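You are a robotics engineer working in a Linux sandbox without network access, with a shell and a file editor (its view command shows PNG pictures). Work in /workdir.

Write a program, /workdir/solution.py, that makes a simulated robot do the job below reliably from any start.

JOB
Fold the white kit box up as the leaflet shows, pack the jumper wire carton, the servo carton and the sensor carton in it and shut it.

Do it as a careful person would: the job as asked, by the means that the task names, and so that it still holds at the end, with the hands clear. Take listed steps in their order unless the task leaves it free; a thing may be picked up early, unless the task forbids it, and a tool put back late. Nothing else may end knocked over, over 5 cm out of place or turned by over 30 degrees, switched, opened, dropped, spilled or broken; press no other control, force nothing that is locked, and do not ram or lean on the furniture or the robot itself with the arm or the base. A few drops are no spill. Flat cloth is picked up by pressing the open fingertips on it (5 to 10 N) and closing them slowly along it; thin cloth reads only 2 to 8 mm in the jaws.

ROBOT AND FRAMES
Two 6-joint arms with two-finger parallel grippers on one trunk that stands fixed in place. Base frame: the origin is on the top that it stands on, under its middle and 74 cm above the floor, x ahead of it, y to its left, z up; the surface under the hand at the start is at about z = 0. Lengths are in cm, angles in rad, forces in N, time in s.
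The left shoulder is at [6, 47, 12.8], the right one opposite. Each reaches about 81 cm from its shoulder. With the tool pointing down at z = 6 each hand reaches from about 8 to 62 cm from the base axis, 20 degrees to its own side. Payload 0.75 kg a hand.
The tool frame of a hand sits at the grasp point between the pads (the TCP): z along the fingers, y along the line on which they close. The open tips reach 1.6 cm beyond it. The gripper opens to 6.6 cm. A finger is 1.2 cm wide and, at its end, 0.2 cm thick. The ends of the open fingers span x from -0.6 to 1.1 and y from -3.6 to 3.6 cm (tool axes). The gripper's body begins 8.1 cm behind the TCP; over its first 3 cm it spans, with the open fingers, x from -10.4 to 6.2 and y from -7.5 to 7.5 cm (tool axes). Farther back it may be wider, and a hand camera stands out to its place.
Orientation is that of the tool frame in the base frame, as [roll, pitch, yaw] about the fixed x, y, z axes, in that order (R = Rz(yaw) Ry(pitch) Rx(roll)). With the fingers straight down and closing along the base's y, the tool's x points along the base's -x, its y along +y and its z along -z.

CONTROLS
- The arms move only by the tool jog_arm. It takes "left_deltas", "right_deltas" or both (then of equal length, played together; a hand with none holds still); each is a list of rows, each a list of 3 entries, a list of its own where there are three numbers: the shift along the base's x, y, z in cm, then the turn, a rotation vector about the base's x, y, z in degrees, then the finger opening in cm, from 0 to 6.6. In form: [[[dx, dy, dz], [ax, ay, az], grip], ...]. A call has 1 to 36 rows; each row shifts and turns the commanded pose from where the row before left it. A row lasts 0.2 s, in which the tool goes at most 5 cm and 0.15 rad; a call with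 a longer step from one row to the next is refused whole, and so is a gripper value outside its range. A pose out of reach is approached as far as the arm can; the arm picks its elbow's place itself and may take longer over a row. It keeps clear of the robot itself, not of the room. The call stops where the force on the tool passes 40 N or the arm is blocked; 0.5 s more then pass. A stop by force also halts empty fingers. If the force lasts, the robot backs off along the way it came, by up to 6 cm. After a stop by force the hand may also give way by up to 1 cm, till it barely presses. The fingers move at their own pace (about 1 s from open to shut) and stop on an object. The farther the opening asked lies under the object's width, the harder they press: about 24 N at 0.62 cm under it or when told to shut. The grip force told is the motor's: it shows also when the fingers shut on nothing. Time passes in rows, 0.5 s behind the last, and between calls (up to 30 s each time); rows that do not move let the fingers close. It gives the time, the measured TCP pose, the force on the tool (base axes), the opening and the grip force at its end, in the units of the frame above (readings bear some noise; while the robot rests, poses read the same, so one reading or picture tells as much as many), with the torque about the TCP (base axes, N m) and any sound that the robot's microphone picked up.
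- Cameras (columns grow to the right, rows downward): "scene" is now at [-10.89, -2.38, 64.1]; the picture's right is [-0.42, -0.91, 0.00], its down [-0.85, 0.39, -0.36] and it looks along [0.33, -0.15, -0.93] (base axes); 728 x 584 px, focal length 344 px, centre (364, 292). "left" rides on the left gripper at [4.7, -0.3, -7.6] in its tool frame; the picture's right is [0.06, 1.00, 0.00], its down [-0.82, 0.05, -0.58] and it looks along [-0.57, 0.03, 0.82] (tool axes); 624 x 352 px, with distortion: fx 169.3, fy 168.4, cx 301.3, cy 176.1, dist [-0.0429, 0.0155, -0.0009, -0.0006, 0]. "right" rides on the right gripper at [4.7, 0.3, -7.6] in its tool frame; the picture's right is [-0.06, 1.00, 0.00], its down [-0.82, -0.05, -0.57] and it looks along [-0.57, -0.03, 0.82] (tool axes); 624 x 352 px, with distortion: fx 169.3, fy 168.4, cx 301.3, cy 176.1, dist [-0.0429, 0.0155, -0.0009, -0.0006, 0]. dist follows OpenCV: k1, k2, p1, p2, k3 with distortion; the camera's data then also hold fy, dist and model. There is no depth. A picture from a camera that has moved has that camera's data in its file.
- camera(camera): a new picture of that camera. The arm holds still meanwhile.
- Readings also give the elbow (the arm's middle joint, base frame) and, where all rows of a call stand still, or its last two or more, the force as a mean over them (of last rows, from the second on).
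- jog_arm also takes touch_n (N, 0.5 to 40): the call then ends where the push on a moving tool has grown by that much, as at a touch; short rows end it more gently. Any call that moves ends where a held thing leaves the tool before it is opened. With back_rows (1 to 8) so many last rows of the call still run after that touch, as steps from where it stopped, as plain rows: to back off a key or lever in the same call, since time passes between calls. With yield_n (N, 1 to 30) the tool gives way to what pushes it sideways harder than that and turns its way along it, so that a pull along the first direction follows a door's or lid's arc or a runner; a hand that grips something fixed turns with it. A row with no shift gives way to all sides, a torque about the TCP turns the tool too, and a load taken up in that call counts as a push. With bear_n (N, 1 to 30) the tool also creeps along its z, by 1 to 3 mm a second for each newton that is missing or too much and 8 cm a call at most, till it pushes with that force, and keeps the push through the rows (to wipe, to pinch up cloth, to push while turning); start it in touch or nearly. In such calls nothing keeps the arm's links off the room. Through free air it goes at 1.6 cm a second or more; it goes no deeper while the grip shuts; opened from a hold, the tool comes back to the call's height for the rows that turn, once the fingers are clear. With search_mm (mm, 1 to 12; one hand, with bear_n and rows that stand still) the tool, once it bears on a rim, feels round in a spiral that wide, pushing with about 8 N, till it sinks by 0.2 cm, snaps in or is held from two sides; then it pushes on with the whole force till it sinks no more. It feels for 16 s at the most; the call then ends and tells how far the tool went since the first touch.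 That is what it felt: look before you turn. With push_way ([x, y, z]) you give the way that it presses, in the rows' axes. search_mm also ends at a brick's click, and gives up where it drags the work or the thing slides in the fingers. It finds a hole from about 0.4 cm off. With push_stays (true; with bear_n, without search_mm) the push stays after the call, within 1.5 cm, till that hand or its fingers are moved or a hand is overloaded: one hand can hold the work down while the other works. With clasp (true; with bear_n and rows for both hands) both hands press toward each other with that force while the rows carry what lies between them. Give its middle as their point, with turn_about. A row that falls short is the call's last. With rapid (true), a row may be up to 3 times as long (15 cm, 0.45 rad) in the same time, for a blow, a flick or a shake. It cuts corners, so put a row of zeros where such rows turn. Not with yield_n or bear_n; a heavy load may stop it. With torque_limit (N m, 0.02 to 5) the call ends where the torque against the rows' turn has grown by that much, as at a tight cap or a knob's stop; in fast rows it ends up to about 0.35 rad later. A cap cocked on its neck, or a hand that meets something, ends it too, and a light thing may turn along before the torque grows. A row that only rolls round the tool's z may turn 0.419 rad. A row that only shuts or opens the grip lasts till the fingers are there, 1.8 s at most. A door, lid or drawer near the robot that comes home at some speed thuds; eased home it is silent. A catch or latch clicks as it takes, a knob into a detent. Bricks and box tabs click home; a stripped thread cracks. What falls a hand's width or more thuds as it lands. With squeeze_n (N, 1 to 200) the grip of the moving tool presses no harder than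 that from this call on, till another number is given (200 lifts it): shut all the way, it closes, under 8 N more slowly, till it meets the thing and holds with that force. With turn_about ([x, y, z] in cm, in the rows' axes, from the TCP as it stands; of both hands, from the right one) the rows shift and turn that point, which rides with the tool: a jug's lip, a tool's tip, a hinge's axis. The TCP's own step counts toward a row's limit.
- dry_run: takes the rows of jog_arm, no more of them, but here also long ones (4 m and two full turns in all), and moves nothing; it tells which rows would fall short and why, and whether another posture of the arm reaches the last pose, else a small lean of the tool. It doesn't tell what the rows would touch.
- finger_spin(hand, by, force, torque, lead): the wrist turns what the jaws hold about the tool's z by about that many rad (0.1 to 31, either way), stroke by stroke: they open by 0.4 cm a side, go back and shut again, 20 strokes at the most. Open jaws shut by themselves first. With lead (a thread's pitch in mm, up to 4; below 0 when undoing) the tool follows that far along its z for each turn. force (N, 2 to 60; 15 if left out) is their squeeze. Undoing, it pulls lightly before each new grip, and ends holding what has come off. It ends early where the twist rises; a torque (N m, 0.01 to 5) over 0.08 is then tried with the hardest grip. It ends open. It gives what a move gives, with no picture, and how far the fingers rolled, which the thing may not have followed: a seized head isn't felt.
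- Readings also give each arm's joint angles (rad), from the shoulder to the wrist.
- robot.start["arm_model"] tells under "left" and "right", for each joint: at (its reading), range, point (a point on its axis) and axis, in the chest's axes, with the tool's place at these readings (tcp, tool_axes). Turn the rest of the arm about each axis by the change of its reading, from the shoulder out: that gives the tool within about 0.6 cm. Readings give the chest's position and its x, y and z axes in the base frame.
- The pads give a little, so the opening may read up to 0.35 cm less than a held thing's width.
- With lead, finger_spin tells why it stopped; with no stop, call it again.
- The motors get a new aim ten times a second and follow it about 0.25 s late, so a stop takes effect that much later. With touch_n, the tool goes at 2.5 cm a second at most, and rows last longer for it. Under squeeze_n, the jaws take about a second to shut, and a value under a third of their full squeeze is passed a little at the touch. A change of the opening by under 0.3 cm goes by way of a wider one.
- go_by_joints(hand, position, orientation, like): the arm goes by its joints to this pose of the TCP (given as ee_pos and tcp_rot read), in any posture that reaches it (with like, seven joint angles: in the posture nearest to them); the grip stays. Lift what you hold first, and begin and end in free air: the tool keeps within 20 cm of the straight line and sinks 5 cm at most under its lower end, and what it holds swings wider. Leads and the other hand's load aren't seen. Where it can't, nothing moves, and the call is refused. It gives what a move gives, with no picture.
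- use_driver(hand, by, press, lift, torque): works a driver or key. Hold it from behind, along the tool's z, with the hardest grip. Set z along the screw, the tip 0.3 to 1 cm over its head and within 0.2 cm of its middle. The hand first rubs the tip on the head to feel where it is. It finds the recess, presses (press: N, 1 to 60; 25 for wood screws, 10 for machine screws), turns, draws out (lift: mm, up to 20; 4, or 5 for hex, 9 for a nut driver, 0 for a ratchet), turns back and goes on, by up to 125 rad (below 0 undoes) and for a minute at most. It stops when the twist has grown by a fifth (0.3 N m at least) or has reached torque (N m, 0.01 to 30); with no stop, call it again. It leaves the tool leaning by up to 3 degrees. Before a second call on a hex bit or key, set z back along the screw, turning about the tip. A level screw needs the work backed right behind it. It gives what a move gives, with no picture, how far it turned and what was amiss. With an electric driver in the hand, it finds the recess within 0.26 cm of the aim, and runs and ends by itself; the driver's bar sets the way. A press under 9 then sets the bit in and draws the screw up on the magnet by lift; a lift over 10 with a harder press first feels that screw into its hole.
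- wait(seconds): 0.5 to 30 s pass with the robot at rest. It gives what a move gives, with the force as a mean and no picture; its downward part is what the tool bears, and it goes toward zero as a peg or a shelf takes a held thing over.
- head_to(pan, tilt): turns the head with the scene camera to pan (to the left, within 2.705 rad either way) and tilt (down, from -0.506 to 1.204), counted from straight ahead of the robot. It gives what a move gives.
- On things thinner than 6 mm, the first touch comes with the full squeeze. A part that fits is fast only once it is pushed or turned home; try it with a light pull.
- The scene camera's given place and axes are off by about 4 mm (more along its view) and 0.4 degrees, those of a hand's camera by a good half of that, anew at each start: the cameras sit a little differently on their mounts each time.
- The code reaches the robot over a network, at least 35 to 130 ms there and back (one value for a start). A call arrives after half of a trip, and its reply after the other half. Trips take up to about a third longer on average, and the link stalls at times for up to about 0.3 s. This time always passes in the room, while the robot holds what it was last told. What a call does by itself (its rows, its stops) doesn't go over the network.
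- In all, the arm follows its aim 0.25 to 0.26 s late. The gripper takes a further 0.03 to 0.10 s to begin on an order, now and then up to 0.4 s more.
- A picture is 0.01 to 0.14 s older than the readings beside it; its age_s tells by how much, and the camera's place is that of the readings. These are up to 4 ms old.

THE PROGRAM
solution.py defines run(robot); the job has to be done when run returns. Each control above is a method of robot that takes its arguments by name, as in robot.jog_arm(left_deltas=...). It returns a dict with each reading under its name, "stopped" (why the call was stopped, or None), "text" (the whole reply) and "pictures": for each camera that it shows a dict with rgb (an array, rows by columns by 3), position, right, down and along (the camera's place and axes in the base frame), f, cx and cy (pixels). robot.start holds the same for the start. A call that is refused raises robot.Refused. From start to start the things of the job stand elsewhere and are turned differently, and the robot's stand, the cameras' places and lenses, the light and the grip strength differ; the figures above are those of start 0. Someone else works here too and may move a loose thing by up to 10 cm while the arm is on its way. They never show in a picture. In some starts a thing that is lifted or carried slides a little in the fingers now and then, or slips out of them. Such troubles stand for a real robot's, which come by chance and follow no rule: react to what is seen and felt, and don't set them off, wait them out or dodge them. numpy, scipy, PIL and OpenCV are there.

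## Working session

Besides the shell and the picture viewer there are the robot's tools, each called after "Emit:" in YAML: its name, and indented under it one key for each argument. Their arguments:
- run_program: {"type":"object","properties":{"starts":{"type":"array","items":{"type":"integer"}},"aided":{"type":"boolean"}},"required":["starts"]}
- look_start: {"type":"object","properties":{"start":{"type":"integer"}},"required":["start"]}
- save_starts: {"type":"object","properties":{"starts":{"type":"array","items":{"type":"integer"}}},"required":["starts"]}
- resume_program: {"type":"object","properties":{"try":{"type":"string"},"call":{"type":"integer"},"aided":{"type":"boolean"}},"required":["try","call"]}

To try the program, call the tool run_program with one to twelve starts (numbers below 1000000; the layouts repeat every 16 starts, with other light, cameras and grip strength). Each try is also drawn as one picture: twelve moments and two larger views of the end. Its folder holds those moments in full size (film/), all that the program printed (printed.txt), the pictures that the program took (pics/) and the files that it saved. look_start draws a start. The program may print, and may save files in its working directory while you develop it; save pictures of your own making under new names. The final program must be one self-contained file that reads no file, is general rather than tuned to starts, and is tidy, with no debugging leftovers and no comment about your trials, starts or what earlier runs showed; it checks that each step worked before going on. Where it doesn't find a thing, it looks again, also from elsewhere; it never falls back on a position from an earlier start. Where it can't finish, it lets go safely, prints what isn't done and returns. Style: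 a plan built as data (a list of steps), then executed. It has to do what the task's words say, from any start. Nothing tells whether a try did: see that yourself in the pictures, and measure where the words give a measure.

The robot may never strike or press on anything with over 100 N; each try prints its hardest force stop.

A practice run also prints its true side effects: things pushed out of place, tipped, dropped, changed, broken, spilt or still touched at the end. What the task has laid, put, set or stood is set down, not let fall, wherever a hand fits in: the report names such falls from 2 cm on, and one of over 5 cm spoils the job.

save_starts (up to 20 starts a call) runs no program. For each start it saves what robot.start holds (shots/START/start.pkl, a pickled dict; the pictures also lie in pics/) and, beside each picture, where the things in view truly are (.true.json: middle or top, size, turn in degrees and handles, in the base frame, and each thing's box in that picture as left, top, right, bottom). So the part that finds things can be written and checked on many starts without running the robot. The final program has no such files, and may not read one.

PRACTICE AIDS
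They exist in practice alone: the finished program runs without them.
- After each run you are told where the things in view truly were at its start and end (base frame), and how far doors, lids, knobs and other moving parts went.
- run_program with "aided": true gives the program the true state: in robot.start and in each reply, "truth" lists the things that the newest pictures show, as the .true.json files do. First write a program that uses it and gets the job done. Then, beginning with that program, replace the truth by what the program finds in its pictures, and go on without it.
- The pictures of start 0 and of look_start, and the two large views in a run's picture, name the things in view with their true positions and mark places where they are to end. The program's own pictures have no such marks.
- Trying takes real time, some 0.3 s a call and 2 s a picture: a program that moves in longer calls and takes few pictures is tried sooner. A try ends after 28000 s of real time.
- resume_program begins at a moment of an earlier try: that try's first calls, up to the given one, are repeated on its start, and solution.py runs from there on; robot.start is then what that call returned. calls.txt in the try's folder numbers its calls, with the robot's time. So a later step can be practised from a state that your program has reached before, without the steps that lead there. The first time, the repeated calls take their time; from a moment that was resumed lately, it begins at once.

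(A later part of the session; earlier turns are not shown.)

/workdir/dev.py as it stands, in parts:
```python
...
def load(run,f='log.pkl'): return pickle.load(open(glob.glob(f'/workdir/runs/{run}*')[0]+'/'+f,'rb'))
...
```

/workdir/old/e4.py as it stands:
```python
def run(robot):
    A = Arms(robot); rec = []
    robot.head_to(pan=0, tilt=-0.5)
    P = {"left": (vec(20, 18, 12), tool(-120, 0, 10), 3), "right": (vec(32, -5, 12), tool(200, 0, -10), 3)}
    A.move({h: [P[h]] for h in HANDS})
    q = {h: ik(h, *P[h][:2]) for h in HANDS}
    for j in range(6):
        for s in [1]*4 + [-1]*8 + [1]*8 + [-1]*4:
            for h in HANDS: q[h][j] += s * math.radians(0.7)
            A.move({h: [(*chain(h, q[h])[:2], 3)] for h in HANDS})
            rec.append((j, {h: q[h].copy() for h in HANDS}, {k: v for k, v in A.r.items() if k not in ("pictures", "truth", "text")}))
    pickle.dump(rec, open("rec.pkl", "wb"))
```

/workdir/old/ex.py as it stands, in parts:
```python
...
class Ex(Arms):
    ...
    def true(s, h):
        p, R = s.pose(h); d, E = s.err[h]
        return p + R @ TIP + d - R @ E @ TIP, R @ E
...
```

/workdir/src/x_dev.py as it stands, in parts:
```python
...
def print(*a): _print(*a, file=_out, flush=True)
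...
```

```bash
cd /workdir && cat src/a_geom.py src/b_box.py src/c_view.py
```

```text
"""Folds the kit box, packs the three cartons in it and shuts it.

Lengths are in cm, angles in degrees (joint angles in rad), forces in N.
"""
import math
from collections import namedtuple

import cv2
import numpy as np
from scipy.spatial.transform import Rotation

# ---------------------------------------------------------------- geometry

X, Y, Z = np.eye(3)
DEG = math.pi / 180
Pose = namedtuple("Pose", "p R grip")


class Trouble(Exception):
    """A step can't be done."""


def vec(*parts):
    return np.array(parts, float)


def norm(v):
    return float(np.linalg.norm(v))


def unit(v):
    return np.asarray(v, float) / norm(v)


def rotmat(v):
    return cv2.Rodrigues(np.asarray(v, float))[0]


def rotvec(R):
    return Rotation.from_matrix(R).as_rotvec()


def turn(axis, degrees):
    return rotmat(unit(axis) * degrees * DEG)


def frame(z, y):
    """The axes with this z whose y lies nearest to the given one."""
    z = unit(z)
    y = unit(y - z * np.dot(y, z))
    return np.column_stack([np.cross(y, z), y, z])


def twist(axis, point):
    """How space moves for each degree of a turn about the axis through the point."""
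    return np.r_[np.cross(point, axis), axis] * DEG


def twists(R, point):
    """The twists of shifts along three axes and of turns about them."""
    return np.array([np.r_[a, 0, 0, 0] for a in R.T] + [twist(a, point) for a in R.T])


# ---------------------------------------------------------------- the arms' links

HANDS = ("left", "right")
SIDE = {"left": -1, "right": 1}
UPPER, FORE, HAND, CRANK = 30.6, 30.0, 20.0, 0.197
LOWEST = vec(-3.0, -1.78, 0.15, -3.0, 0.12, -3.0)
HIGHEST = vec(3.0, 1.19, 3.05, 3.0, 2.15, 3.0)
Chain = namedtuple("Chain", "p R axes points")


def shoulder(hand):
    return vec(6, -47 * SIDE[hand], 12.8)


def chain(hand, q):
    """The tool's place and the joints' axes at these joint angles."""
    s, base = SIDE[hand], shoulder(hand)
    swing = rotmat(s * q[0] * Z)
    elbow = base + UPPER * swing @ rotmat((q[1] + CRANK) * Y) @ Z
    fore = swing @ rotmat((q[1] + q[2]) * Y)
    wrist = elbow + FORE * fore @ Z
    rolled = fore @ rotmat(s * q[3] * Z)
    R = rolled @ rotmat(q[4] * Y) @ rotmat(s * q[5] * Z)
    axes = np.array([s * Z, swing @ Y, swing @ Y, s * fore @ Z, rolled @ Y, s * R @ Z])
    return Chain(wrist + HAND * R @ Z, R, axes, np.array([base, base, elbow, wrist, wrist, wrist]))


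def joints(hand, p, R):
    """The joint angles for a pose of the tool, with the arm stretched if it is out of reach."""
    s, w = SIDE[hand], p - HAND * R @ Z - shoulder(hand)
    swing = math.atan2(w[1], w[0])
    bend = math.acos(np.clip((w @ w - UPPER ** 2 - FORE ** 2) / (2 * UPPER * FORE), -1, 1))
    lean = math.atan2(norm(w[:2]), w[2]) - math.atan2(FORE * math.sin(bend), UPPER + FORE * math.cos(bend))
    M = (rotmat(swing * Z) @ rotmat((lean + bend) * Y)).T @ R
    return vec(s * swing, lean - CRANK, bend + CRANK, s * math.atan2(M[1, 2], M[0, 2]),
               math.acos(np.clip(M[2, 2], -1, 1)), s * math.atan2(M[2, 1], -M[2, 0]))


def spare(hand, pose):
    """By how much the joints stay within their ranges at this pose (rad)."""
    q = joints(hand, pose.p, pose.R)
    return min((q - LOWEST).min(), (HIGHEST - q).min(), q[2] - CRANK - 0.2)


def levers(links, point):
    """How far the point goes for each rad of each joint, a column for each."""
    return np.cross(links.axes, point - links.points).T


# ---------------------------------------------------------------- the box

HALF = 0.15  # half the card's thickness
Panel = namedtuple("Panel", "parent at axis outline")


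def mirrored(outline):
    return [(-x, y) for x, y in outline[::-1]]


def die_cut():
    """The flat blank, x to the right and y toward the lid. Each panel hangs on its parent by a crease."""
    def across(parent, y, way, half):
        return Panel(parent, vec(0, y, 0), way * X, half + mirrored(half))

    cut = {
        "floor": across(None, 0, 1, [(9.15, -8.65), (9.15, 8.65)]),
        "front": across("floor", -8.65, -1, [(9.15, -13.76), (9.15, -8.65)]),
        "top": across("front", -13.76, -1, [(8.85, -14.45), (8.85, -13.76)]),
        "inner": across("top", -14.45, -1, [(3.35, -19.25), (3.35, -19.5), (6.7, -19.5), (6.7, -19.25),
                                            (8.55, -19.25), (8.85, -14.45)]),
        "back": across("floor", 8.65, 1, [(9.15, 8.65), (9.15, 13.74)]),
        "lid": across("back", 13.74, 1, [(8.7, 13.74), (8.7, 30.04)]),
        "flap": across("lid", 30.04, 1, [(8.2, 30.04), (7.0, 34.26)]),
    }
    for s, flip in ((1, list), (-1, mirrored)):
        side = named("side", s)
        cut[side] = Panel("floor", 9.15 * s * X, -s * Y,
                          flip([(9.15, -8.31), (14.26, -8.31), (14.26, 8.31), (9.15, 8.31)]))
        cut[named("front ear", s)] = Panel(side, -8.31 * Y, -X, flip(
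            [(9.4, -14.2), (13.1, -14.2), (14.05, -12.5), (14.05, -8.31), (9.4, -8.31)]))
        cut[named("back ear", s)] = Panel(side, 8.31 * Y, X, flip(
            [(9.4, 8.31), (14.05, 8.31), (14.05, 12.3), (13.1, 14.05), (9.4, 14.05)]))
        cut[named("wing", s)] = Panel("lid", 8.7 * s * X, -s * Y, flip(
            [(8.7, 14.4), (9.9, 15.0), (10.9, 15.9), (11.85, 17.3), (12.75, 19.1), (12.75, 27.8), (8.7, 29.4)]))
    return cut


def named(part, s):
    return ("right " if s > 0 else "left ") + part


def lineage(name):
    return [name] + lineage(PANELS[name].parent) if name else []


def rim_points(step=0.4):
    """Points along the panels' edges: panel's number, place and outward direction."""
    rows = []
    for i, panel in enumerate(PANELS.values()):
        corners = np.array([(x, y, 0) for x, y in panel.outline])
        for a, b in zip(corners, np.roll(corners, -1, 0)):
            n = int(norm(b - a) / step)
            rows += [(i, a + (b - a) * (k + 0.5) / n, np.cross(unit(b - a), Z)) for k in range(n * (n > 1))]
    return [np.array(column) for column in zip(*rows)]


PANELS = die_cut()
NAMES = list(PANELS)
FOLDS = NAMES[1:]
CARRIES = np.array([[fold in lineage(name) for fold in FOLDS] for name in NAMES])
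RIM_PANEL, RIM_AT, RIM_OUT = rim_points()


class Box:
    """The box at a place on the table, with its creases at given angles."""

    def __init__(self, x, y, yaw, folds=None):
        self.centre, self.yaw, self.R = vec(x, y, 0), yaw, turn(Z, yaw)
        self.folds = {**dict.fromkeys(FOLDS, 0.0), **(folds or {})}
        self.frames = {"floor": (self.R, vec(x, y, HALF))}
        for name in FOLDS:
            panel = PANELS[name]
            R, t = self.frames[panel.parent]
            bent = turn(panel.axis, self.folds[name])
            self.frames[name] = (R @ bent, t + R @ (panel.at - bent @ panel.at))

    def folded(self, folds):
        return Box(*self.centre[:2], self.yaw, {**self.folds, **folds})

    def at(self, point):
        """A point given in the box's axes, from the table under the floor's middle."""
        return self.centre + np.asarray(point, float) @ self.R.T

    def own(self, point):
        return (point - self.centre) @ self.R

    def on(self, name, point):
        """Where a point of the flat blank's panel is now."""
        R, t = self.frames[name]
        return np.asarray(point, float) @ R.T + t

    def corners(self, name, z=0.0):
        return self.on(name, [(x, y, z) for x, y in PANELS[name].outline])

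    def twists(self):
        """The twists of its x, y and yaw, then of its creases."""
        hinges = [twist(self.frames[n][0] @ PANELS[n].axis, self.on(n, PANELS[n].at)) for n in FOLDS]
        return np.vstack([twists(np.eye(3), self.centre)[[0, 1, 5]], hinges])


# ---------------------------------------------------------------- pictures

def camera_axes(picture):
    return Rotation.from_matrix(np.column_stack([picture[k] for k in ("right", "down", "along")])).as_matrix()


class View:
    """A picture without distortion, and the place of its camera."""

    def __init__(self, picture):
        self.rgb, self.f = picture["rgb"], float(picture["f"])
        self.c = vec(picture["cx"] - 0.5, picture["cy"] - 0.5)
        self.size = vec(*self.rgb.shape[1::-1])
        if "dist" in picture:
            lenses = [np.array([[self.f, 0, self.c[0]], [0, fy, self.c[1]], [0, 0, 1]])
                      for fy in (picture["fy"], self.f)]
            maps = cv2.initUndistortRectifyMap(lenses[0], np.array(picture["dist"], float), None, lenses[1],
                                               self.rgb.shape[1::-1], cv2.CV_32FC1)
            self.rgb = cv2.remap(self.rgb, *maps, cv2.INTER_LINEAR, borderMode=cv2.BORDER_REPLICATE)
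        self.smooth = cv2.GaussianBlur(self.rgb.astype(np.float32), (0, 0), 0.7)
        self.p, self.R = self.told = np.array(picture["position"], float), camera_axes(picture)

    def local(self, points):
        return (points - self.p) @ self.R

    def pixels(self, points):
        q = self.local(points)
        return self.c + self.f * q[..., :2] / np.maximum(q[..., 2:], 0.3)

    def shows(self, points, margin=3):
        uv = self.pixels(points)
        return (self.local(points)[..., 2] > 2) & (uv > margin).all(-1) & (uv < self.size - 1 - margin).all(-1)

    def rays(self, uv):
        return np.concatenate([(uv - self.c) / self.f, np.ones(uv.shape[:-1] + (1,))], -1) @ self.R.T

    def ground(self, uv, z=0.0):
        """The points at height z that these pixels show."""
        rays = self.rays(uv)
        return self.p + rays * (z - self.p[2]) / np.minimum(rays[..., 2:], -0.05)

    def slopes(self, points, ways):
        """By how many pixels along the given ways the points move for each cm in space."""
        q = self.local(points)
        return np.c_[ways, -(ways * q[:, :2]).sum(1) / q[:, 2]] * self.f / q[:, 2:] @ self.R.T

    def colours(self, uv):
        uv = uv.astype(np.float32)
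        return cv2.remap(self.smooth, uv[..., 0], uv[..., 1], cv2.INTER_LINEAR, borderMode=cv2.BORDER_REPLICATE)


def behind(box, eye, points, before=None):
    """Which points the box hides from the eye; with before, any panel nearer than so far along the ray counts."""
    hidden = np.zeros(len(points), bool)
    for name, (R, t) in box.frames.items():
        start, ways = (eye - t) @ R, (points - eye) @ R
        corners = np.array(PANELS[name].outline)
        edges = np.roll(corners, -1, 0) - corners
        for z in (-HALF, 0, HALF):
            along = (z - start[2]) / np.where(np.abs(ways[:, 2]) < 1e-6, 1e-6, ways[:, 2])
            hit = start[:2] + along[:, None] * ways[:, :2]
            rel = hit[:, None] - corners
            crossing = (rel[..., 1] < 0) != (rel[..., 1] < edges[:, 1])
            left = (rel[..., 0] * edges[:, 1] - rel[..., 1] * edges[:, 0]) * np.sign(edges[:, 1]) < 0
            hidden |= ((crossing & left).sum(1) % 2 == 1) & (along > 0) & (along < (before or 1))
    return hidden


def silhouette(view, box):
    """The box's edges that stand against the room: panel's number, place on the blank, pixel and outward way."""
    R, t = (np.array(part)[RIM_PANEL] for part in zip(*box.frames.values()))
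    eye = np.einsum("nji,nj->ni", R, view.p - t) - RIM_AT
    own = RIM_AT - np.outer(HALF * np.sign(eye[:, 2] * (eye * RIM_OUT).sum(1)), Z)
    point, onward, inward = (np.einsum("nij,nj->ni", R, q) + t
                             for q in (own, own + 0.05 * np.cross(Z, RIM_OUT), RIM_AT - 0.1 * RIM_OUT))
    uv = view.pixels(point)
    out = (view.pixels(onward) - uv)[:, ::-1] * (1, -1)
    out *= np.sign(((uv - view.pixels(inward)) * out).sum(1, keepdims=True))
    out /= np.linalg.norm(out, axis=1, keepdims=True) + 1e-9
    keep = np.flatnonzero(view.shows(point))
    keep = keep[~behind(box, view.p, view.p + view.rays(uv[keep] + 1.5 * out[keep]), before=1e3)]
    return RIM_PANEL[keep], own[keep], uv[keep], out[keep]


def find_edges(view, uv, out, reach, fits):
    """How far along its way each pixel's edge lies, and whether there is one. fits(inside, outside) rates colours."""
    steps = np.arange(-reach - 3, reach + 3.1, 0.5)
    line = view.colours(uv[:, None] + steps[None, :, None] * out[:, None])
    slope = np.abs(line[:, 5:-7, 2] - line[:, 7:-5, 2])
    score = slope * fits(line[:, :-12], line[:, 10:-2])
    k = np.argmax(np.minimum(score, 25) * (1 - 0.5 * np.abs(steps[6:-6]) / reach) + 0.2 * score, 1)
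    n, last = np.arange(len(k)), slope.shape[1] - 2
    k = np.clip(k, 1, last)
    for _ in range(2):
        k = np.clip(k + np.sign(slope[n, k + 1] - slope[n, k - 1]).astype(int)
                    * (np.maximum(slope[n, k + 1], slope[n, k - 1]) > slope[n, k]), 1, last)
    a, b, c = slope[n, k - 1], slope[n, k], slope[n, k + 1]
    return steps[6:-6][k] + 0.25 * np.clip((a - c) / np.minimum(a - 2 * b + c, -1e-3), -1, 1), score.max(1) > 6


def is_card(rgb):
    return (rgb[..., 2] > 0.68 * rgb[..., 0]) & (rgb[..., 2] > 45)


def is_table(rgb):
    return (rgb[..., 0] > 1.15 * rgb[..., 2] + 2) & (rgb[..., 0] > 28)


def card_on_table(inside, outside):
    return is_card(inside) & is_table(outside) & (inside[..., 2] > 1.35 * outside[..., 2])


def finger_on_card(inside, outside):
    return is_card(outside) & (outside[..., 2] > 1.7 * inside[..., 2]) & (inside[..., 0] < 1.25 * inside[..., 2] + 3)
```

```bash
cd /workdir && cat src/d_belief.py src/e_rig.py
```

```text
# ---------------------------------------------------------------- what is believed

def finger_rim(gap):
    """Points on the fingers' edges as the hand's camera sees them, the way along each edge and a point inside."""
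    tip_a, tip_b = vec(-0.14, -0.01, 1.61), vec(0.89, 0, 1.65)
    edges = [(tip_a, tip_b), (tip_a, tip_a + (-1.09, 0.31, -3)), (tip_b, tip_b + (0.53, 1.56, -3))]
    rows = [np.array([a + u * (b - a), a + (u + 0.02) * (b - a), (0.4, 0.3, 1.0)]) + gap / 2 * Y
            for a, b in edges for u in np.linspace(0.2, 0.8, 7)]
    return np.concatenate([rows, np.array(rows) * (1, -1, 1)]).transpose(1, 0, 2)


class Belief:
    """The box's place and creases and the errors of joints and cameras, as one Kalman filter fed by edges."""

    KEYS = ["x", "y", "yaw"] + FOLDS
    BOX = slice(0, 17)
    JOINTS = {"left": slice(17, 23), "right": slice(23, 29)}
    MOUNT = {"left": slice(29, 35), "right": slice(35, 41), "scene": slice(41, 47)}
    SHAKE = [0.06] * 3 + [0.25] * 3  # how far a hand's camera may be off in a single picture

    def __init__(self, start):
        mount = [0.17, 0.17, 0.28, 0.25, 0.25, 0.25]
        self.x = np.zeros(47)
        self.P = np.diag(np.r_[[0.01] * 17, [1.5] * 12, mount * 2, 0.4, 0.4, 0.6, 0.4, 0.4, 0.4] ** 2)
        self.mounts = {}
        for hand in HANDS:
            p, R = read_pose(start, hand)
            picture = start["pictures"][hand]
            self.mounts[hand] = (R.T @ (picture["position"] - p), R.T @ camera_axes(picture))

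    @property
    def box(self):
        return self.box_of(self.x)

    @staticmethod
    def box_of(x):
        return Box(*x[:3], dict(zip(FOLDS, x[3:17])))

    def errors(self, hand):
        return self.x[self.JOINTS[hand]] * DEG

    def doubt(self, key):
        i = self.KEYS.index(key)
        return math.sqrt(self.P[i, i])

    def expect(self, key, value, doubt):
        """Forgets what was known of a crease or of the box's place, and starts from this value."""
        i = self.KEYS.index(key)
        self.P[i, :] = self.P[:, i] = 0
        self.x[i], self.P[i, i] = value, doubt ** 2

    def loosen(self, doubts):
        for key, doubt in doubts.items():
            i = self.KEYS.index(key)
            self.P[i, i] += doubt ** 2

    def place_camera(self, view, camera, arm, x):
        """Puts the view's camera where x has it. Gives the tool's chain and the twist of the camera for each unknown."""
        p, R = view.told
        links, moves = None, np.zeros((len(x), 6))
        if arm:
            offset, tilt = self.mounts[camera]
            links = chain(camera, arm.q + x[self.JOINTS[camera]] * DEG)
            links = links._replace(p=links.p + links.R @ x[47:50], R=links.R @ rotmat(x[50:] * DEG))
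            p, R = links.p + links.R @ offset, links.R @ tilt
            moves[self.JOINTS[camera]] = [twist(a, at) for a, at in zip(links.axes, links.points)]
            moves[47:] = twists(links.R, links.p)
        off = x[self.MOUNT[camera]]
        view.p, view.R = p + R @ off[:3], R @ rotmat(off[3:] * DEG)
        moves[self.MOUNT[camera]] = twists(view.R, view.p)
        return links, moves

    def see(self, camera, picture, arm=None):
        """Fits all that is believed to the edges in a picture. Gives the view and, for each panel, how many of
        its edge points were found in place and how many should show."""
        view = View(picture)
        prior, P = np.r_[self.x, np.zeros(6)], np.diag(np.r_[np.zeros(47), self.SHAKE] ** 2)
        P[:47, :47] = self.P
        x, after, weight = prior.copy(), P, np.linalg.inv(P)

        def measure(x, panel, own, rim):
            """The points' places and how each moves across the camera's view for each unknown."""
            links, moves = self.place_camera(view, camera, arm, x)
            box = self.box_of(x)
            R, t = (np.array(part)[panel] for part in zip(*box.frames.values()))
            points = np.vstack([np.einsum("nij,nj->ni", R, own) + t] + ([rim @ links.R.T + links.p] if len(rim) else []))
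            moves = -moves
            moves[self.BOX] = box.twists()
            acts = np.zeros((len(points), len(x)))
            acts[:len(own)] = 1
            acts[:len(own), 3:17] = CARRIES[panel]
            acts[:, self.MOUNT[camera]] = 1
            return points, moves, acts

        def jacobian(points, out, moves, acts):
            slopes = view.slopes(points, out)
            return np.c_[slopes, np.cross(points, slopes)] @ moves.T * acts

        for limit in (40, 24, 14, 8, 5, 3):
            links, _ = self.place_camera(view, camera, arm, x)
            panel, own, uv, out = silhouette(view, self.box_of(x))
            rim = np.zeros((0, 3))
            if links:
                rim, onward, inward = finger_rim(arm.gap)
                tips, onward, inward = (view.pixels(q @ links.R.T + links.p) for q in (rim, onward, inward))
                ways = (onward - tips)[:, ::-1] * (1, -1)
                ways *= np.sign(((tips - inward) * ways).sum(1, keepdims=True)) / np.linalg.norm(ways, axis=1)[:, None]
                uv, out = np.vstack([uv, tips]), np.vstack([out, ways])
            if not len(own):
                return Sight(view, dict.fromkeys(NAMES, 0), dict.fromkeys(NAMES, 0), uv, np.zeros(len(uv), bool))
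            points, moves, acts = measure(x, panel, own, rim)
            J = jacobian(points, out, moves, acts)
            reach = np.clip(3 * np.sqrt(((J @ P) * J).sum(1)), 3, limit)
            off, found = np.zeros(len(uv)), np.zeros(len(uv), bool)
            for part, fits in ((slice(0, len(own)), card_on_table), (slice(len(own), None), finger_on_card)):
                if len(uv[part]):
                    off[part], found[part] = find_edges(view, uv[part], out[part], math.ceil(reach[part].max()), fits)
            found &= np.abs(off) <= reach
            goal = uv + off[:, None] * out
            for k in range(3):
                points, moves, acts = measure(x, panel, own, rim)
                J, miss = jacobian(points, out, moves, acts), ((goal - view.pixels(points)) * out).sum(1)
                scale = np.maximum(0.6, reach / (2 + 2 * k))
                w = found / (1 + (miss / scale) ** 2) ** 2 / (3 * scale) ** 2
                after = np.linalg.inv(J.T @ (w[:, None] * J) + weight)
                x = x + after @ (J.T @ (w * miss) + weight @ (prior - x))
        good = found & (np.abs(((goal - view.pixels(measure(x, panel, own, rim)[0])) * out).sum(1)) < 1.3)
        self.x, self.P = x[:47], (after + after.T)[:47, :47] / 2
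        counts = [np.bincount(which, minlength=len(NAMES)) for which in (panel[good[:len(own)]], panel)]
        return Sight(view, *(dict(zip(NAMES, count)) for count in counts), uv, good)


Sight = namedtuple("Sight", "view found shown uv good")


def read_pose(reading, hand):
    return (np.array(reading[hand + "_ee_pos"], float),
            Rotation.from_euler("xyz", reading[hand + "_tcp_rot"]).as_matrix())


# ---------------------------------------------------------------- moving the arms

TIP = vec(0.3, 0, 1.63)  # the middle between the fingertips, in the tool's axes
OPEN = 6.6
STIFFNESS = vec(165, 250, 400, 45, 120, 20) * 100  # N cm for each rad


def tip_of(pose):
    return pose.p + pose.R @ TIP


def between(a, b, share):
    """The pose so far along the way on which the fingertips go straight."""
    R = rotmat(share * rotvec(b.R @ a.R.T)) @ a.R
    return Pose(tip_of(a) + share * (tip_of(b) - tip_of(a)) - R @ TIP, R, b.grip)


def trace(start, poses, step):
    """The path through the poses as one pose for each row."""
    out = []
    for a, b in zip([start] + poses, poses):
        angle = norm(rotvec(b.R @ a.R.T))
        n = max(1, math.ceil(max(norm(tip_of(b) - tip_of(a)) / step, angle / min(0.11, 0.1 * step)) - 0.01))
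        out += [between(a, b, (k + 1) / n) for k in range(n)]
    return out


class Arm:
    """One arm's command and readings. Its soft joints trail and sag; that is learned and given in advance."""

    def __init__(self, hand, reading):
        self.hand = hand
        self.read(reading)
        self.aim = Pose(*read_pose(reading, hand), min(OPEN, max(0.0, self.gap)))
        self.way, self.goal, self.push = np.zeros(6), self.q, np.zeros(3)
        # For each joint the trail and the sag for each 40 cm of lever, then the error of the command as kept here.
        self.servo = np.r_[vec(0.2, 0.85, 0.48, 0.2, 0.27, 0.24, 0, -1, -0.3, -0.8, -0.4, 0) * DEG, np.zeros(6)]
        self.P = np.diag(np.r_[vec(0.05, 0.25, 0.1, 0.05, 0.05, 0.05, 0, 0.2, 0.15, 0.3, 0.3, 0) * DEG, np.zeros(6)] ** 2)
        self.lost(0.6, 0.5)

    def read(self, reading):
        self.q = joints(self.hand, *read_pose(reading, self.hand))
        self.gap = float(reading[self.hand + "_finger_gap"])
        self.force = np.array(reading[self.hand + "_ft_force"], float)

    def lost(self, cm, degrees):
        """Notes that the command is known only so well."""
        self.servo[12:], self.P[12:], self.P[:, 12:] = 0, 0, 0
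        self.P[12:, 12:] = np.diag(([cm] * 3 + [degrees * DEG] * 3)) ** 2

    def command(self, q, way, push):
        """The pose to ask for, so that joints which turn this way come to rest at q and the tips push so."""
        links = chain(self.hand, q)
        torque = push @ levers(links, tip_of(links))
        lead = self.servo[:6] * way - self.servo[6:12] * levers(links, links.p)[2] / 40 + torque / STIFFNESS
        return chain(self.hand, q + lead)

    def plan(self, path, errors, push):
        """The commands for a path of true poses, a row each; an empty path lets the joints rest."""
        if not path:
            if self.push.any() or not self.way.any():
                return [self.aim]
            self.way = np.zeros(6)
            return [Pose(*self.command(self.q, self.way, self.push)[:2], self.aim.grip)]
        self.begun, at, out = self.q, self.q, []
        for k, pose in enumerate(path):
            q = joints(self.hand, pose.p, pose.R) - errors
            self.way = np.clip(self.way + (q - at) / (0.07 * DEG), -1, 1)
            force = push + (self.push - push) * max(0, 1 - (k + 1) / min(3, len(path)))
            out.append(Pose(*self.command(q, self.way, force)[:2], pose.grip))
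            before, at = at, q
        self.goal, self.push = at, push
        return out

    def row(self, pose):
        """The row toward this command, cut to what one row may do."""
        shift, spin = pose.p - self.aim.p, rotvec(pose.R @ self.aim.R.T)
        share = min(1, 4.9 / max(norm(shift), 1e-9), 0.148 / max(norm(spin), 1e-9))
        self.aim = Pose(self.aim.p + share * shift, rotmat(share * spin) @ self.aim.R, pose.grip)
        return [(share * shift).tolist(), (share * spin / DEG).tolist(), float(pose.grip)]

    def learn(self):
        """Corrects trail, sag and command by where a free move came to rest."""
        links = chain(self.hand, self.q)
        lever = levers(links, links.p)
        H = np.c_[np.diag(-self.way), np.diag(lever[2] / 40), np.linalg.inv(np.vstack([lever, links.axes.T]))]
        miss = self.q - joints(self.hand, self.aim.p, self.aim.R) - H @ self.servo
        sure = (np.abs(self.way) > 0.99) & ((self.q - self.begun) * self.way > 0.3 * DEG)
        scatter = np.diag(np.r_[np.zeros(12), [0.11] * 3, [0.2 * DEG] * 3] ** 2)
        spread = H @ (self.P + scatter) @ H.T + np.diag((0.1 * DEG + np.where(sure, 0, self.servo[:6])) ** 2)
        if miss @ np.linalg.solve(spread, miss) < 25:
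            gain = self.P @ H.T @ np.linalg.inv(spread)
            self.servo += gain @ miss
            self.P -= gain @ H @ self.P
            self.aim = Pose(self.aim.p + self.servo[12:15], rotmat(self.servo[15:]) @ self.aim.R, self.aim.grip)
            self.servo[12:] = 0


class Rig:
    """The robot, moved in true poses and seen through what is believed."""

    def __init__(self, robot):
        self.robot = robot
        self.arms = {hand: Arm(hand, robot.start) for hand in HANDS}
        self.belief = Belief(robot.start)
        self.reply = robot.start

    @property
    def box(self):
        return self.belief.box

    def call(self, control, **arguments):
        reply = getattr(self.robot, control)(**arguments)
        if "left_ee_pos" in reply:
            self.reply = reply
            for arm in self.arms.values():
                arm.read(reply)
        return reply

    def pose(self, hand):
        arm = self.arms[hand]
        return Pose(*chain(hand, arm.q + self.belief.errors(hand))[:2], arm.aim.grip)

    def move(self, paths, step=3.0, push=None, free=True, **options):
        """Takes each hand through its poses, so many cm a row, with the tips pushing as told for that hand.
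        Gives whether the move ran to its end."""
        plans = {}
        for hand, arm in self.arms.items():
            path = trace(self.pose(hand), list(paths.get(hand, [])), step)
            if path and min(spare(hand, pose) for pose in path) < -0.03:
                raise Trouble(f"the {hand} hand can't reach where it has to go")
            plans[hand] = arm.plan(path, self.belief.errors(hand), (push or {}).get(hand, np.zeros(3)))
        count = max(map(len, plans.values()))
        for first in range(0, count, 34):
            rows, aims = {hand: [] for hand in HANDS}, {hand: [self.arms[hand].aim] for hand in HANDS}
            for k in range(first, first + 36):
                wanted = {hand: plan[min(k, first + 33, len(plan) - 1)] for hand, plan in plans.items()}
                if k >= min(count, first + 34) and all(norm(wanted[h].p - self.arms[h].aim.p) < 1e-3 for h in HANDS):
                    break
                for hand, arm in self.arms.items():
                    rows[hand].append(arm.row(wanted[hand]))
                    aims[hand].append(arm.aim)
            moving = {hand + "_deltas": rows[hand] for hand in HANDS if hand in paths or np.any(rows[hand][0][0])}
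            if self.call("jog_arm", **moving, **options)["stopped"]:
                for hand in paths:
                    self.recover(hand)
                return False
        for hand in paths:
            if free and not self.arms[hand].push.any():
                self.arms[hand].learn()
        return True

    def anchor(self, hand):
        """Sets the arm's command outright, in free air, so that it is known."""
        arm = self.arms[hand]
        p, R = arm.command(arm.q, np.zeros(6), np.zeros(3))[:2]
        self.call("go_by_joints", hand=hand, position=p.tolist(),
                  orientation=Rotation.from_matrix(R).as_euler("xyz").tolist())
        arm.aim, arm.way = Pose(p, R, arm.aim.grip), np.zeros(6)
        arm.lost(0.04, 0.05)

    def recover(self, hand):
        """After a stop the command lies where the hand is."""
        arm = self.arms[hand]
        arm.aim = Pose(*read_pose(self.reply, hand), arm.aim.grip)
        arm.way, arm.push = np.zeros(6), np.zeros(3)
        arm.lost(0.6, 1.0)

    def look(self, camera):
        picture = self.call("camera", camera=camera)["pictures"][camera]
        return self.belief.see(camera, picture, self.arms.get(camera))
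```

```bash
cd /workdir && cat src/x_dev.py dev.py exp/e5.py
```

```text
# ================= DEV ONLY
import pickle, copy, os, traceback
np.set_printoptions(precision=2, suppress=True, linewidth=200)
_out = open("out.txt", "w")
_print = print
def print(*a): _print(*a, file=_out, flush=True)
TN={'front wall':'front','wall top':'top','inner wall':'inner','back wall':'back','lid flap':'flap','right lid wing':'right wing','left lid wing':'left wing'}
SHORT={'front':'F','top':'T','inner':'I','back':'B','lid':'L','flap':'P','right side':'S+','left side':'S-','right front ear':'fe+','left front ear':'fe-','right back ear':'be+','left back ear':'be-','right wing':'W+','left wing':'W-'}
_Rig = Rig
class Rig(_Rig):
    feed = False
    def __init__(s, robot):
        s.robot = robot; s.log = []; s.hist = []; s.true = {}; s.things = {}; s.tilt = 0
        t = robot.start["time_s"]
        if t > 1:
            H = pickle.load(open("/workdir/state.pkl", "rb")); k = min(range(len(H)), key=lambda i: abs(H[i][0] - t) - 1e-6 * i)
            s.hist = H[:k + 1]; print("resumed", H[k][0], t); s.restore(H[k][1]); s.reply = robot.start; s.resumed = True
        else:
            super().__init__(robot); s.resumed = False
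        s.note(robot.start)
    def dump(s):
        d = {k: v for k, v in s.__dict__.items() if k not in ("robot", "log", "hist", "reply", "arms", "belief")}
        d["arms"] = {h: {**a.__dict__, "aim": tuple(a.aim)} for h, a in s.arms.items()}; d["belief"] = s.belief.__dict__
        def plain(v):
            if isinstance(v, tuple) and hasattr(v, "_fields"): return ("NT", type(v).__name__, [plain(x) for x in v])
            if isinstance(v, dict): return {k: plain(x) for k, x in v.items()}
            if isinstance(v, list): return [plain(x) for x in v]
            return v
        return copy.deepcopy(plain(d))
    def restore(s, d):
        def rich(v):
            if isinstance(v, tuple) and len(v) == 3 and isinstance(v[0], str) and v[0] == "NT": return globals()[v[1]](*[rich(x) for x in v[2]])
            if isinstance(v, dict): return {k: rich(x) for k, x in v.items()}
            if isinstance(v, list): return [rich(x) for x in v]
            return v
        d = rich(copy.deepcopy(d)); s.arms = {}
        for h, a in d.pop("arms").items():
            s.arms[h] = Arm.__new__(Arm); s.arms[h].__dict__.update(a); s.arms[h].aim = Pose(*a["aim"])
        s.belief = Belief.__new__(Belief); s.belief.__dict__.update(d.pop("belief")); s.__dict__.update(d)
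    def mark(s): s.hist.append((s.reply["time_s"], s.dump()))
    def note(s, r):
        for t in r.get("truth", []):
            k = t["name"].replace("white kit box ", ""); k = TN.get(k, k)
            if k == "white kit box": s.true.update(x=t["centre"][0], y=t["centre"][1], yaw=t["yaw"]); s.tilt = t["tilt"]; s.bz = t["centre"][2]
            elif k in FOLDS: s.true[k] = t["now"]
            else: s.things[k] = t
    def sync(s):
        """take the truth as a measurement"""
        B = s.belief
        for k, v in s.true.items():
            i = B.KEYS.index(k); e = v - B.x[i]
            if k == "yaw":
                e = (e + 180) % 360 - 180
                if abs(e) > 0.7: B.expect(k, B.x[i] + e, 0.4)
            elif k in "xy":
                last = getattr(s, "last" + k, None)
                if last is None: B.expect(k, v, 0.05)
                elif v != last: B.x[i] += v - last; B.P[i, i] += 0.04 ** 2
                setattr(s, "last" + k, v)
            else: B.expect(k, v, 0.3)
    def call(s, control, **a):
        r = super().call(control, **a); s.note(r); s.calls = getattr(s, "calls", 0) + 1
        if s.feed: s.sync()
        extra = [l for l in r.get("text", "").split("\n") if not l.startswith(("time_s", "left_", "right_", "chest", "head", "left joints", "right joints", "stops so far"))]
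        if extra and control != "camera": print("   !", r.get("time_s"), [e[:150] for e in extra])
        if control == "camera":
            cam = a["camera"]
            s.log.append(dict(cam=cam, pic=r["pictures"][cam], r={k: v for k, v in s.reply.items() if k not in ("pictures", "truth", "text")}, true=dict(s.true), things=dict(s.things), x=s.belief.x.copy(), P=s.belief.P.copy(), mounts=s.belief.mounts, tag=getattr(s, "tag", "")))
        return r
    def move(s, *a, **k):
        ok = super().move(*a, **k); s.mark(); return ok
    def look(s, cam):
        S = super().look(cam); s.log[-1].update(x1=s.belief.x.copy(), uv=S.uv, good=S.good); s.mark(); return S
    def show(s, tag, *hs, local=TIP):
        txt = ""; b = s.box; T = s.true
        for h in hs:
            P = s.pose(h); txt += f" |{h[0]} {b.own(P.p + P.R @ local).round(2)} F={(s.arms[h].force @ b.R).round().astype(int)} g={s.arms[h].gap:.1f}"
        print(f"#{getattr(s,'calls',0)} {s.reply['time_s']:.0f}s {tag} ({T.get('x')},{T.get('y')},{T.get('yaw')},t{s.tilt})", " ".join(f"{SHORT[k]}={v:.0f}" for k, v in T.items() if k in FOLDS and abs(v) > 0.9), txt)
    def save(s):
        pickle.dump(s.log, open("log.pkl", "wb")); pickle.dump(s.hist, open("state.pkl", "wb"))
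    def at(s, pt, R, local=TIP, g=OPEN):
        b = s.box; Rw = b.R @ R
        return Pose(b.at(pt) - Rw @ local, Rw, g)
    def go(s, h, *path, **k): return s.move({h: list(path)}, **k)
def tool(yaw, lx=0, ly=0):
    """camera side points to yaw; body leans toward +x by lx, +y by ly"""
    z = -unit(vec(math.tan(lx * DEG), math.tan(ly * DEG), 1))
    return frame(z, np.cross(-Z, vec(math.cos(yaw * DEG), math.sin(yaw * DEG), 0)))
def run(robot):
    A = Rig(robot)
    try: experiment(A)
    except Exception: print(traceback.format_exc()[-900:])
    A.save()
def finger(R, way, g=OPEN): return TIP + g / 2 * np.sign(R[:, 1] @ way) * Y
def begin(A):
    A.feed = True; A.call("head_to", pan=0, tilt=1.2)
    for h in HANDS: A.anchor(h)
    A.move({h: [Pose(vec(24, -36 * SIDE[h], 22), tool(180), OPEN)] for h in HANDS}); A.look("scene")
import pickle,sys,glob,json,time
for f in sorted(glob.glob('/workdir/src/[a-w]_*.py')): exec(open(f).read())
np.set_printoptions(precision=2,suppress=True,linewidth=200)
TN={'front wall':'front','wall top':'top','inner wall':'inner','back wall':'back','lid flap':'flap','right lid wing':'right wing','left lid wing':'left wing'}
def things(truth): return {t['name'].replace('white kit box ',''):t for t in truth}
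def true_state(truth,st=None):
    T=things(truth); st=dict(st or {})
    if 'white kit box' in T:
        b=T['white kit box']; st.update(x=b['centre'][0],y=b['centre'][1],yaw=b['yaw'])
    for k,t in T.items():
        if TN.get(k,k) in FOLDS: st[TN.get(k,k)]=t['now']
    return st
def sheet(ims,cols,name='pics/a.png',scale=1):
    h=max(i.shape[0] for i in ims); w=max(i.shape[1] for i in ims); rows=-(-len(ims)//cols)
    S=np.zeros((h*rows,w*cols,3),np.uint8)
    for k,i in enumerate(ims): S[k//cols*h:k//cols*h+i.shape[0],k%cols*w:k%cols*w+i.shape[1]]=i
    cv2.imwrite('/workdir/'+name,cv2.resize(S,None,fx=scale,fy=scale,interpolation=cv2.INTER_AREA if scale<1 else cv2.INTER_CUBIC)[...,::-1])
def load(run,f='log.pkl'): return pickle.load(open(glob.glob(f'/workdir/runs/{run}*')[0]+'/'+f,'rb'))
def start(s): return pickle.load(open(f'/workdir/shots/{s}/start.pkl','rb'))
def truth0(s): return json.load(open(f'/workdir/shots/{s}/pics/000_scene.true.json'))['things']
def draw(s):
    im=s.view.rgb.copy()
    for p,g in zip(s.uv,s.good): cv2.circle(im,tuple(int(round(a)) for a in p),1,(0,255,0) if g else (255,0,0),-1)
    return im
def experiment(A):
    import re
    A.call("head_to", pan=0, tilt=1.2)
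    for h in HANDS: A.anchor(h)
    A.move({"right": [Pose(vec(30, -50, 25), tool(180), 0)], "left": [Pose(vec(24, 30, 25), tool(150), 0)]})
    def probe(poses):
        a = A.arms["left"].aim; rows = []
        for P in poses:
            rows.append([(P.p - a.p).tolist(), (rotvec(P.R @ a.R.T) / DEG).tolist(), P.grip]); a = P
        t = A.robot.dry_run(left_deltas=rows)["text"]
        m = re.search(r"row ([\d, ]+) \(", t)
        return (int(m.group(1).split(",")[0]) - 1 if m else None), t
    # tip probes, tool pointing at the trunk
    for az in (90, 50, 20):
        d = vec(math.cos(az * DEG), math.sin(az * DEG), 0)
        for z in (0.5, 3, 6, 10, 16, 24, 34):
            R = frame(-d - Z * (1.0 if z < 20 else 0.5), np.cross(Z, d)); rs = np.arange(14, 0, -0.5)
            if spare("left", Pose(d * 6 + z * Z, R, 0)) < spare("left", Pose(d * 6 + z * Z, R @ turn(Z, 180), 0)): R = R @ turn(Z, 180)
            k, t = probe([Pose(d * r + z * Z - R @ TIP, R, 0) for r in rs]); print("tip", az, z, k is not None and rs[k], t[-110:] if k == 0 or "body" not in t else "")
    for name, R in (("v rail x", tool(90)), ("v cam", tool(180)), ("v d405", tool(0)), ("lean y30", tool(90, 0, 30)), ("lean -x15", tool(90, -15, 0)), ("lean -x15 y30", tool(90, -15, 30)), ("lean -x40", tool(90, -40, 0))):
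        out = []
        for y in (12, 8, 4, 0, -4):
            xs = np.arange(26, -4, -1.0); k, t = probe([Pose(vec(x, y, 1) - R @ TIP, R, OPEN) for x in xs]); out.append((y, k is not None and xs[k], "" if "body" in t else "*"))
        print(name, " ".join(f"y{y}:{x}{s}" for y, x, s in out))
```

View /workdir/start0/pics/000_scene.png

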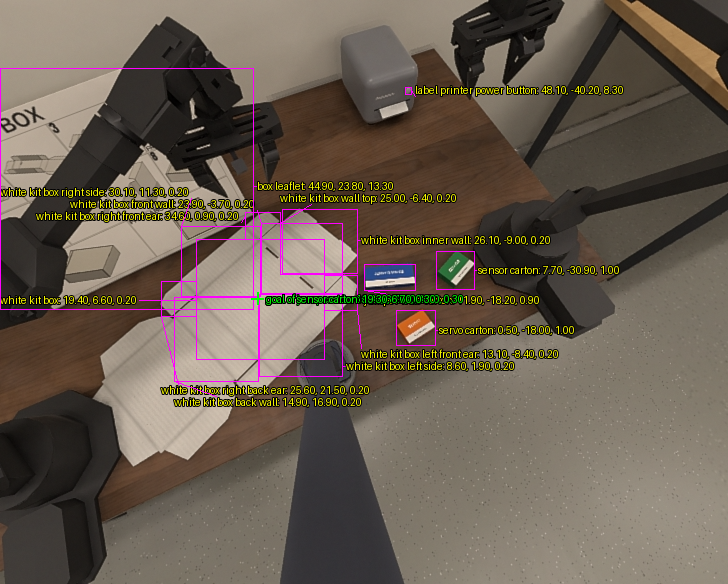

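```bash
cd /workdir && cat exp/e3.py exp/e4.py; ls runs pics; python3 - <<'E'
import json
T=json.load(open('shots/7/pics/000_scene.true.json'))
for t in T['things']: print(t)
E
```

```text
def experiment(A):
    def arc(a, r=5.11, d=0.0): return (9.15 + r * math.cos(a * DEG) + d * math.sin(a * DEG), 0, 0.15 + r * math.sin(a * DEG) - d * math.cos(a * DEG))
    T = tool(90, 30, 0); loc = TIP
    for top, w in ((140, 25), (160, 0), (175, 0), (175, 20)):
        A.go("left", *[A.at(arc(a, 4, 0.4), T, loc, 0) for a in np.linspace(60, top, 8)], step=0.7, free=False); A.show(f"arc {top}", "left", local=loc)
        if w: A.call("wait", seconds=w); A.show("held", "left")
        A.go("left", *[A.at(arc(a, 4, 0.4), T, loc, 0) for a in np.linspace(top, 60, 8)], step=0.7); A.show("back", "left")
        A.call("wait", seconds=5); A.show("later")
    print(A.arms["left"].servo[:12] / DEG)
    A.go("left", A.at((12, 8, 14), T, loc, 0))
    # where does the trunk forbid the left hand?
    for y in (14, 8, 2, -4):
        for lean in (15, 45):
            out = []
            for x in (12, 8, 4, 0):
                R = tool(90, -lean, 0); P = Pose(vec(x, y, 0.3) - R @ finger(R, -X), R, OPEN); a = A.arms["left"].aim
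                up = Pose(vec(14, 22, 20), R, OPEN)
                rows = [[(up.p - a.p).tolist(), (rotvec(R @ a.R.T) / DEG).tolist(), OPEN], [(P.p + 8 * Z - up.p).tolist(), [0, 0, 0], OPEN], [[0, 0, -8], [0, 0, 0], OPEN]]
                t = A.robot.dry_run(left_deltas=rows)["text"]; out.append(f"x{x}:" + t[:60].replace("\n", " "))
            print(y, lean, out)
    print(t)
def experiment(A):
    begin(A); rec = []; rng = np.random.default_rng(0); h = "right"; a = A.arms[h]
    for p, T in ((vec(33, -6, 0), tool(180, 0, -20)), (vec(38, -24, 0), tool(200, -30, 10))):
        P = Pose(p - T @ TIP, T, 0)
        A.go(h, P._replace(p=P.p + 8 * Z)); A.go(h, P._replace(p=P.p + Z)); A.go(h, P._replace(p=P.p - 0.3 * Z), step=.3, free=False)
        c = a.aim
        for k in range(26):
            d = vec(*rng.uniform(-1, 1, 2), -rng.uniform(0.3, 1.6)) if k > 5 else vec(0, 0, -0.3 * k)
            Q = Pose(c.p + d, rotmat(rng.uniform(-1, 1, 3) * .04 * (k > 5)) @ c.R, 0)
            r = A.call("jog_arm", right_deltas=[a.row(between(a.aim, Q, .5)), a.row(Q)])
            if r["stopped"]: A.recover(h); break
            rec.append(dict(cmd=joints(h, a.aim.p, a.aim.R), q=a.q, W=np.r_[r["right_ft_force"], r["right_ft_torque"]], k=k))
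        A.go(h, P._replace(p=P.p + 8 * Z)); A.anchor(h)
    pickle.dump(rec, open("rec.pkl", "wb"))
pics:
a.png
b.png
leaf.png
ortho.npy
sheet0.png
sheet1.png
sheet2.png
sheet3.png

runs:
002_start2
003_start2
004_start6
005_start11
005_start12
005_start6
006_start6
007_start6
008_start6
009_start12
010_start12
010_start13
010_start6
011_start11
011_start12
011_start4
012_start7
013_start7
014_start7
015_start7
016_start7
017_start7
018_start12
{'name': 'white kit box', 'centre': [17.9, 11.6, 0.2], 'size': [18.3, 17.3, 0.3], 'yaw': 4.0, 'tilt': 0, 'foot_top_z': [0.0, 0.3], 'box': [273, 252, 349, 330]}
{'name': 'jumper wire carton', 'centre': [17.7, -15.2, 0.9], 'size': [9.6, 4.2, 1.8], 'yaw': -75.0, 'tilt': 0, 'foot_top_z': [0.0, 1.8], 'box': [397, 268, 441, 297]}
{'name': 'white kit box inside', 'top': [17.9, 11.8, 0.3], 'size': [15.6, 13.6], 'yaw': 4.0}
{'name': 'servo carton', 'centre': [28.2, -17.9, 1.0], 'size': [5.8, 4.0, 2.0], 'yaw': 138.0, 'tilt': 0, 'foot_top_z': [0.0, 2.0], 'box': [410, 232, 437, 258]}
{'name': 'sensor carton', 'centre': [1.0, -11.7, 1.0], 'size': [6.2, 4.4, 2.0], 'yaw': 171.0, 'tilt': 0, 'foot_top_z': [0.0, 2.0], 'box': [402, 335, 424, 367]}
{'name': 'white kit box right side', 'centre': [29.6, 12.4, 0.2], 'moves': 'turns', 'axis': [0.07, -1.0, 0.0], 'pivot': [27.1, 12.2, 0.2], 'now': 0.0, 'shut_open': [90.0, 0.0], 'box': [274, 236, 340, 260]}
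{'name': 'box leaflet', 'centre': [52.1, 13.6, 13.3], 'size': [42.0, 19.3, 26.5], 'yaw': -103.0, 'tilt': 0, 'foot_top_z': [0.0, 26.5], 'box': [192, 60, 384, 218]}
{'name': 'white kit box right front ear', 'centre': [30.4, 1.2, 0.2], 'handles': [[30.1, -1.1, 0.2]], 'moves': 'turns', 'axis': [-1.0, -0.07, 0.0], 'pivot': [30.2, 4.1, 0.2], 'now': -0.0, 'shut_open': [90.0, 0.0], 'box': [338, 235, 362, 252]}
{'name': 'white kit box right back ear', 'centre': [28.9, 23.5, 0.2], 'handles': [[28.3, 25.7, 0.2]], 'moves': 'turns', 'axis': [1.0, 0.07, 0.0], 'pivot': [29.1, 20.7, 0.2], 'now': 0.0, 'shut_open': [90.0, 0.0], 'box': [251, 244, 275, 262]}
{'name': 'white kit box front wall', 'centre': [18.7, 0.4, 0.2], 'moves': 'turns', 'axis': [-1.0, -0.07, 0.0], 'pivot': [18.5, 3.0, 0.2], 'now': -0.0, 'shut_open': [90.0, 0.0], 'box': [341, 250, 371, 320]}
{'name': 'white kit box wall top', 'centre': [18.9, -2.5, 0.2], 'moves': 'turns', 'axis': [-1.0, -0.07, 0.0], 'pivot': [18.9, -2.1, 0.2], 'now': -0.0, 'shut_open': [90.0, 0.0], 'box': [361, 251, 373, 316]}
{'name': 'white kit box inner wall', 'centre': [19.1, -5.3, 0.2], 'handles': [[19.2, -7.0, 0.2]], 'moves': 'turns', 'axis': [-1.0, -0.07, 0.0], 'pivot': [18.9, -2.8, 0.2], 'now': -0.0, 'shut_open': [90.0, 0.0], 'box': [363, 250, 393, 316]}
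{'name': 'white kit box back wall', 'centre': [17.2, 22.8, 0.2], 'moves': 'turns', 'axis': [1.0, 0.07, 0.0], 'pivot': [17.4, 20.3, 0.2], 'now': -0.0, 'shut_open': [90.0, 0.0], 'box': [251, 260, 274, 332]}
{'name': 'white kit box right lid wing', 'centre': [27.1, 34.5, 0.2], 'handles': [[28.5, 35.8, 0.2]], 'moves': 'turns', 'axis': [0.07, -1.0, 0.0], 'pivot': [25.1, 34.1, 0.2], 'now': 0.0, 'shut_open': [90.0, 0.0], 'box': [190, 252, 251, 271]}
{'name': 'white kit box left side', 'centre': [6.2, 10.8, 0.2], 'moves': 'turns', 'axis': [-0.07, 1.0, 0.0], 'pivot': [8.8, 11.0, 0.2], 'now': 0.0, 'shut_open': [90.0, 0.0], 'box': [275, 320, 349, 351]}
{'name': 'white kit box left front ear', 'centre': [7.0, -0.4, 0.2], 'handles': [[8.2, -2.6, 0.2]], 'moves': 'turns', 'axis': [-1.0, -0.07, 0.0], 'pivot': [6.7, 2.5, 0.2], 'now': -0.0, 'shut_open': [90.0, 0.0], 'box': [347, 318, 375, 336]}
```

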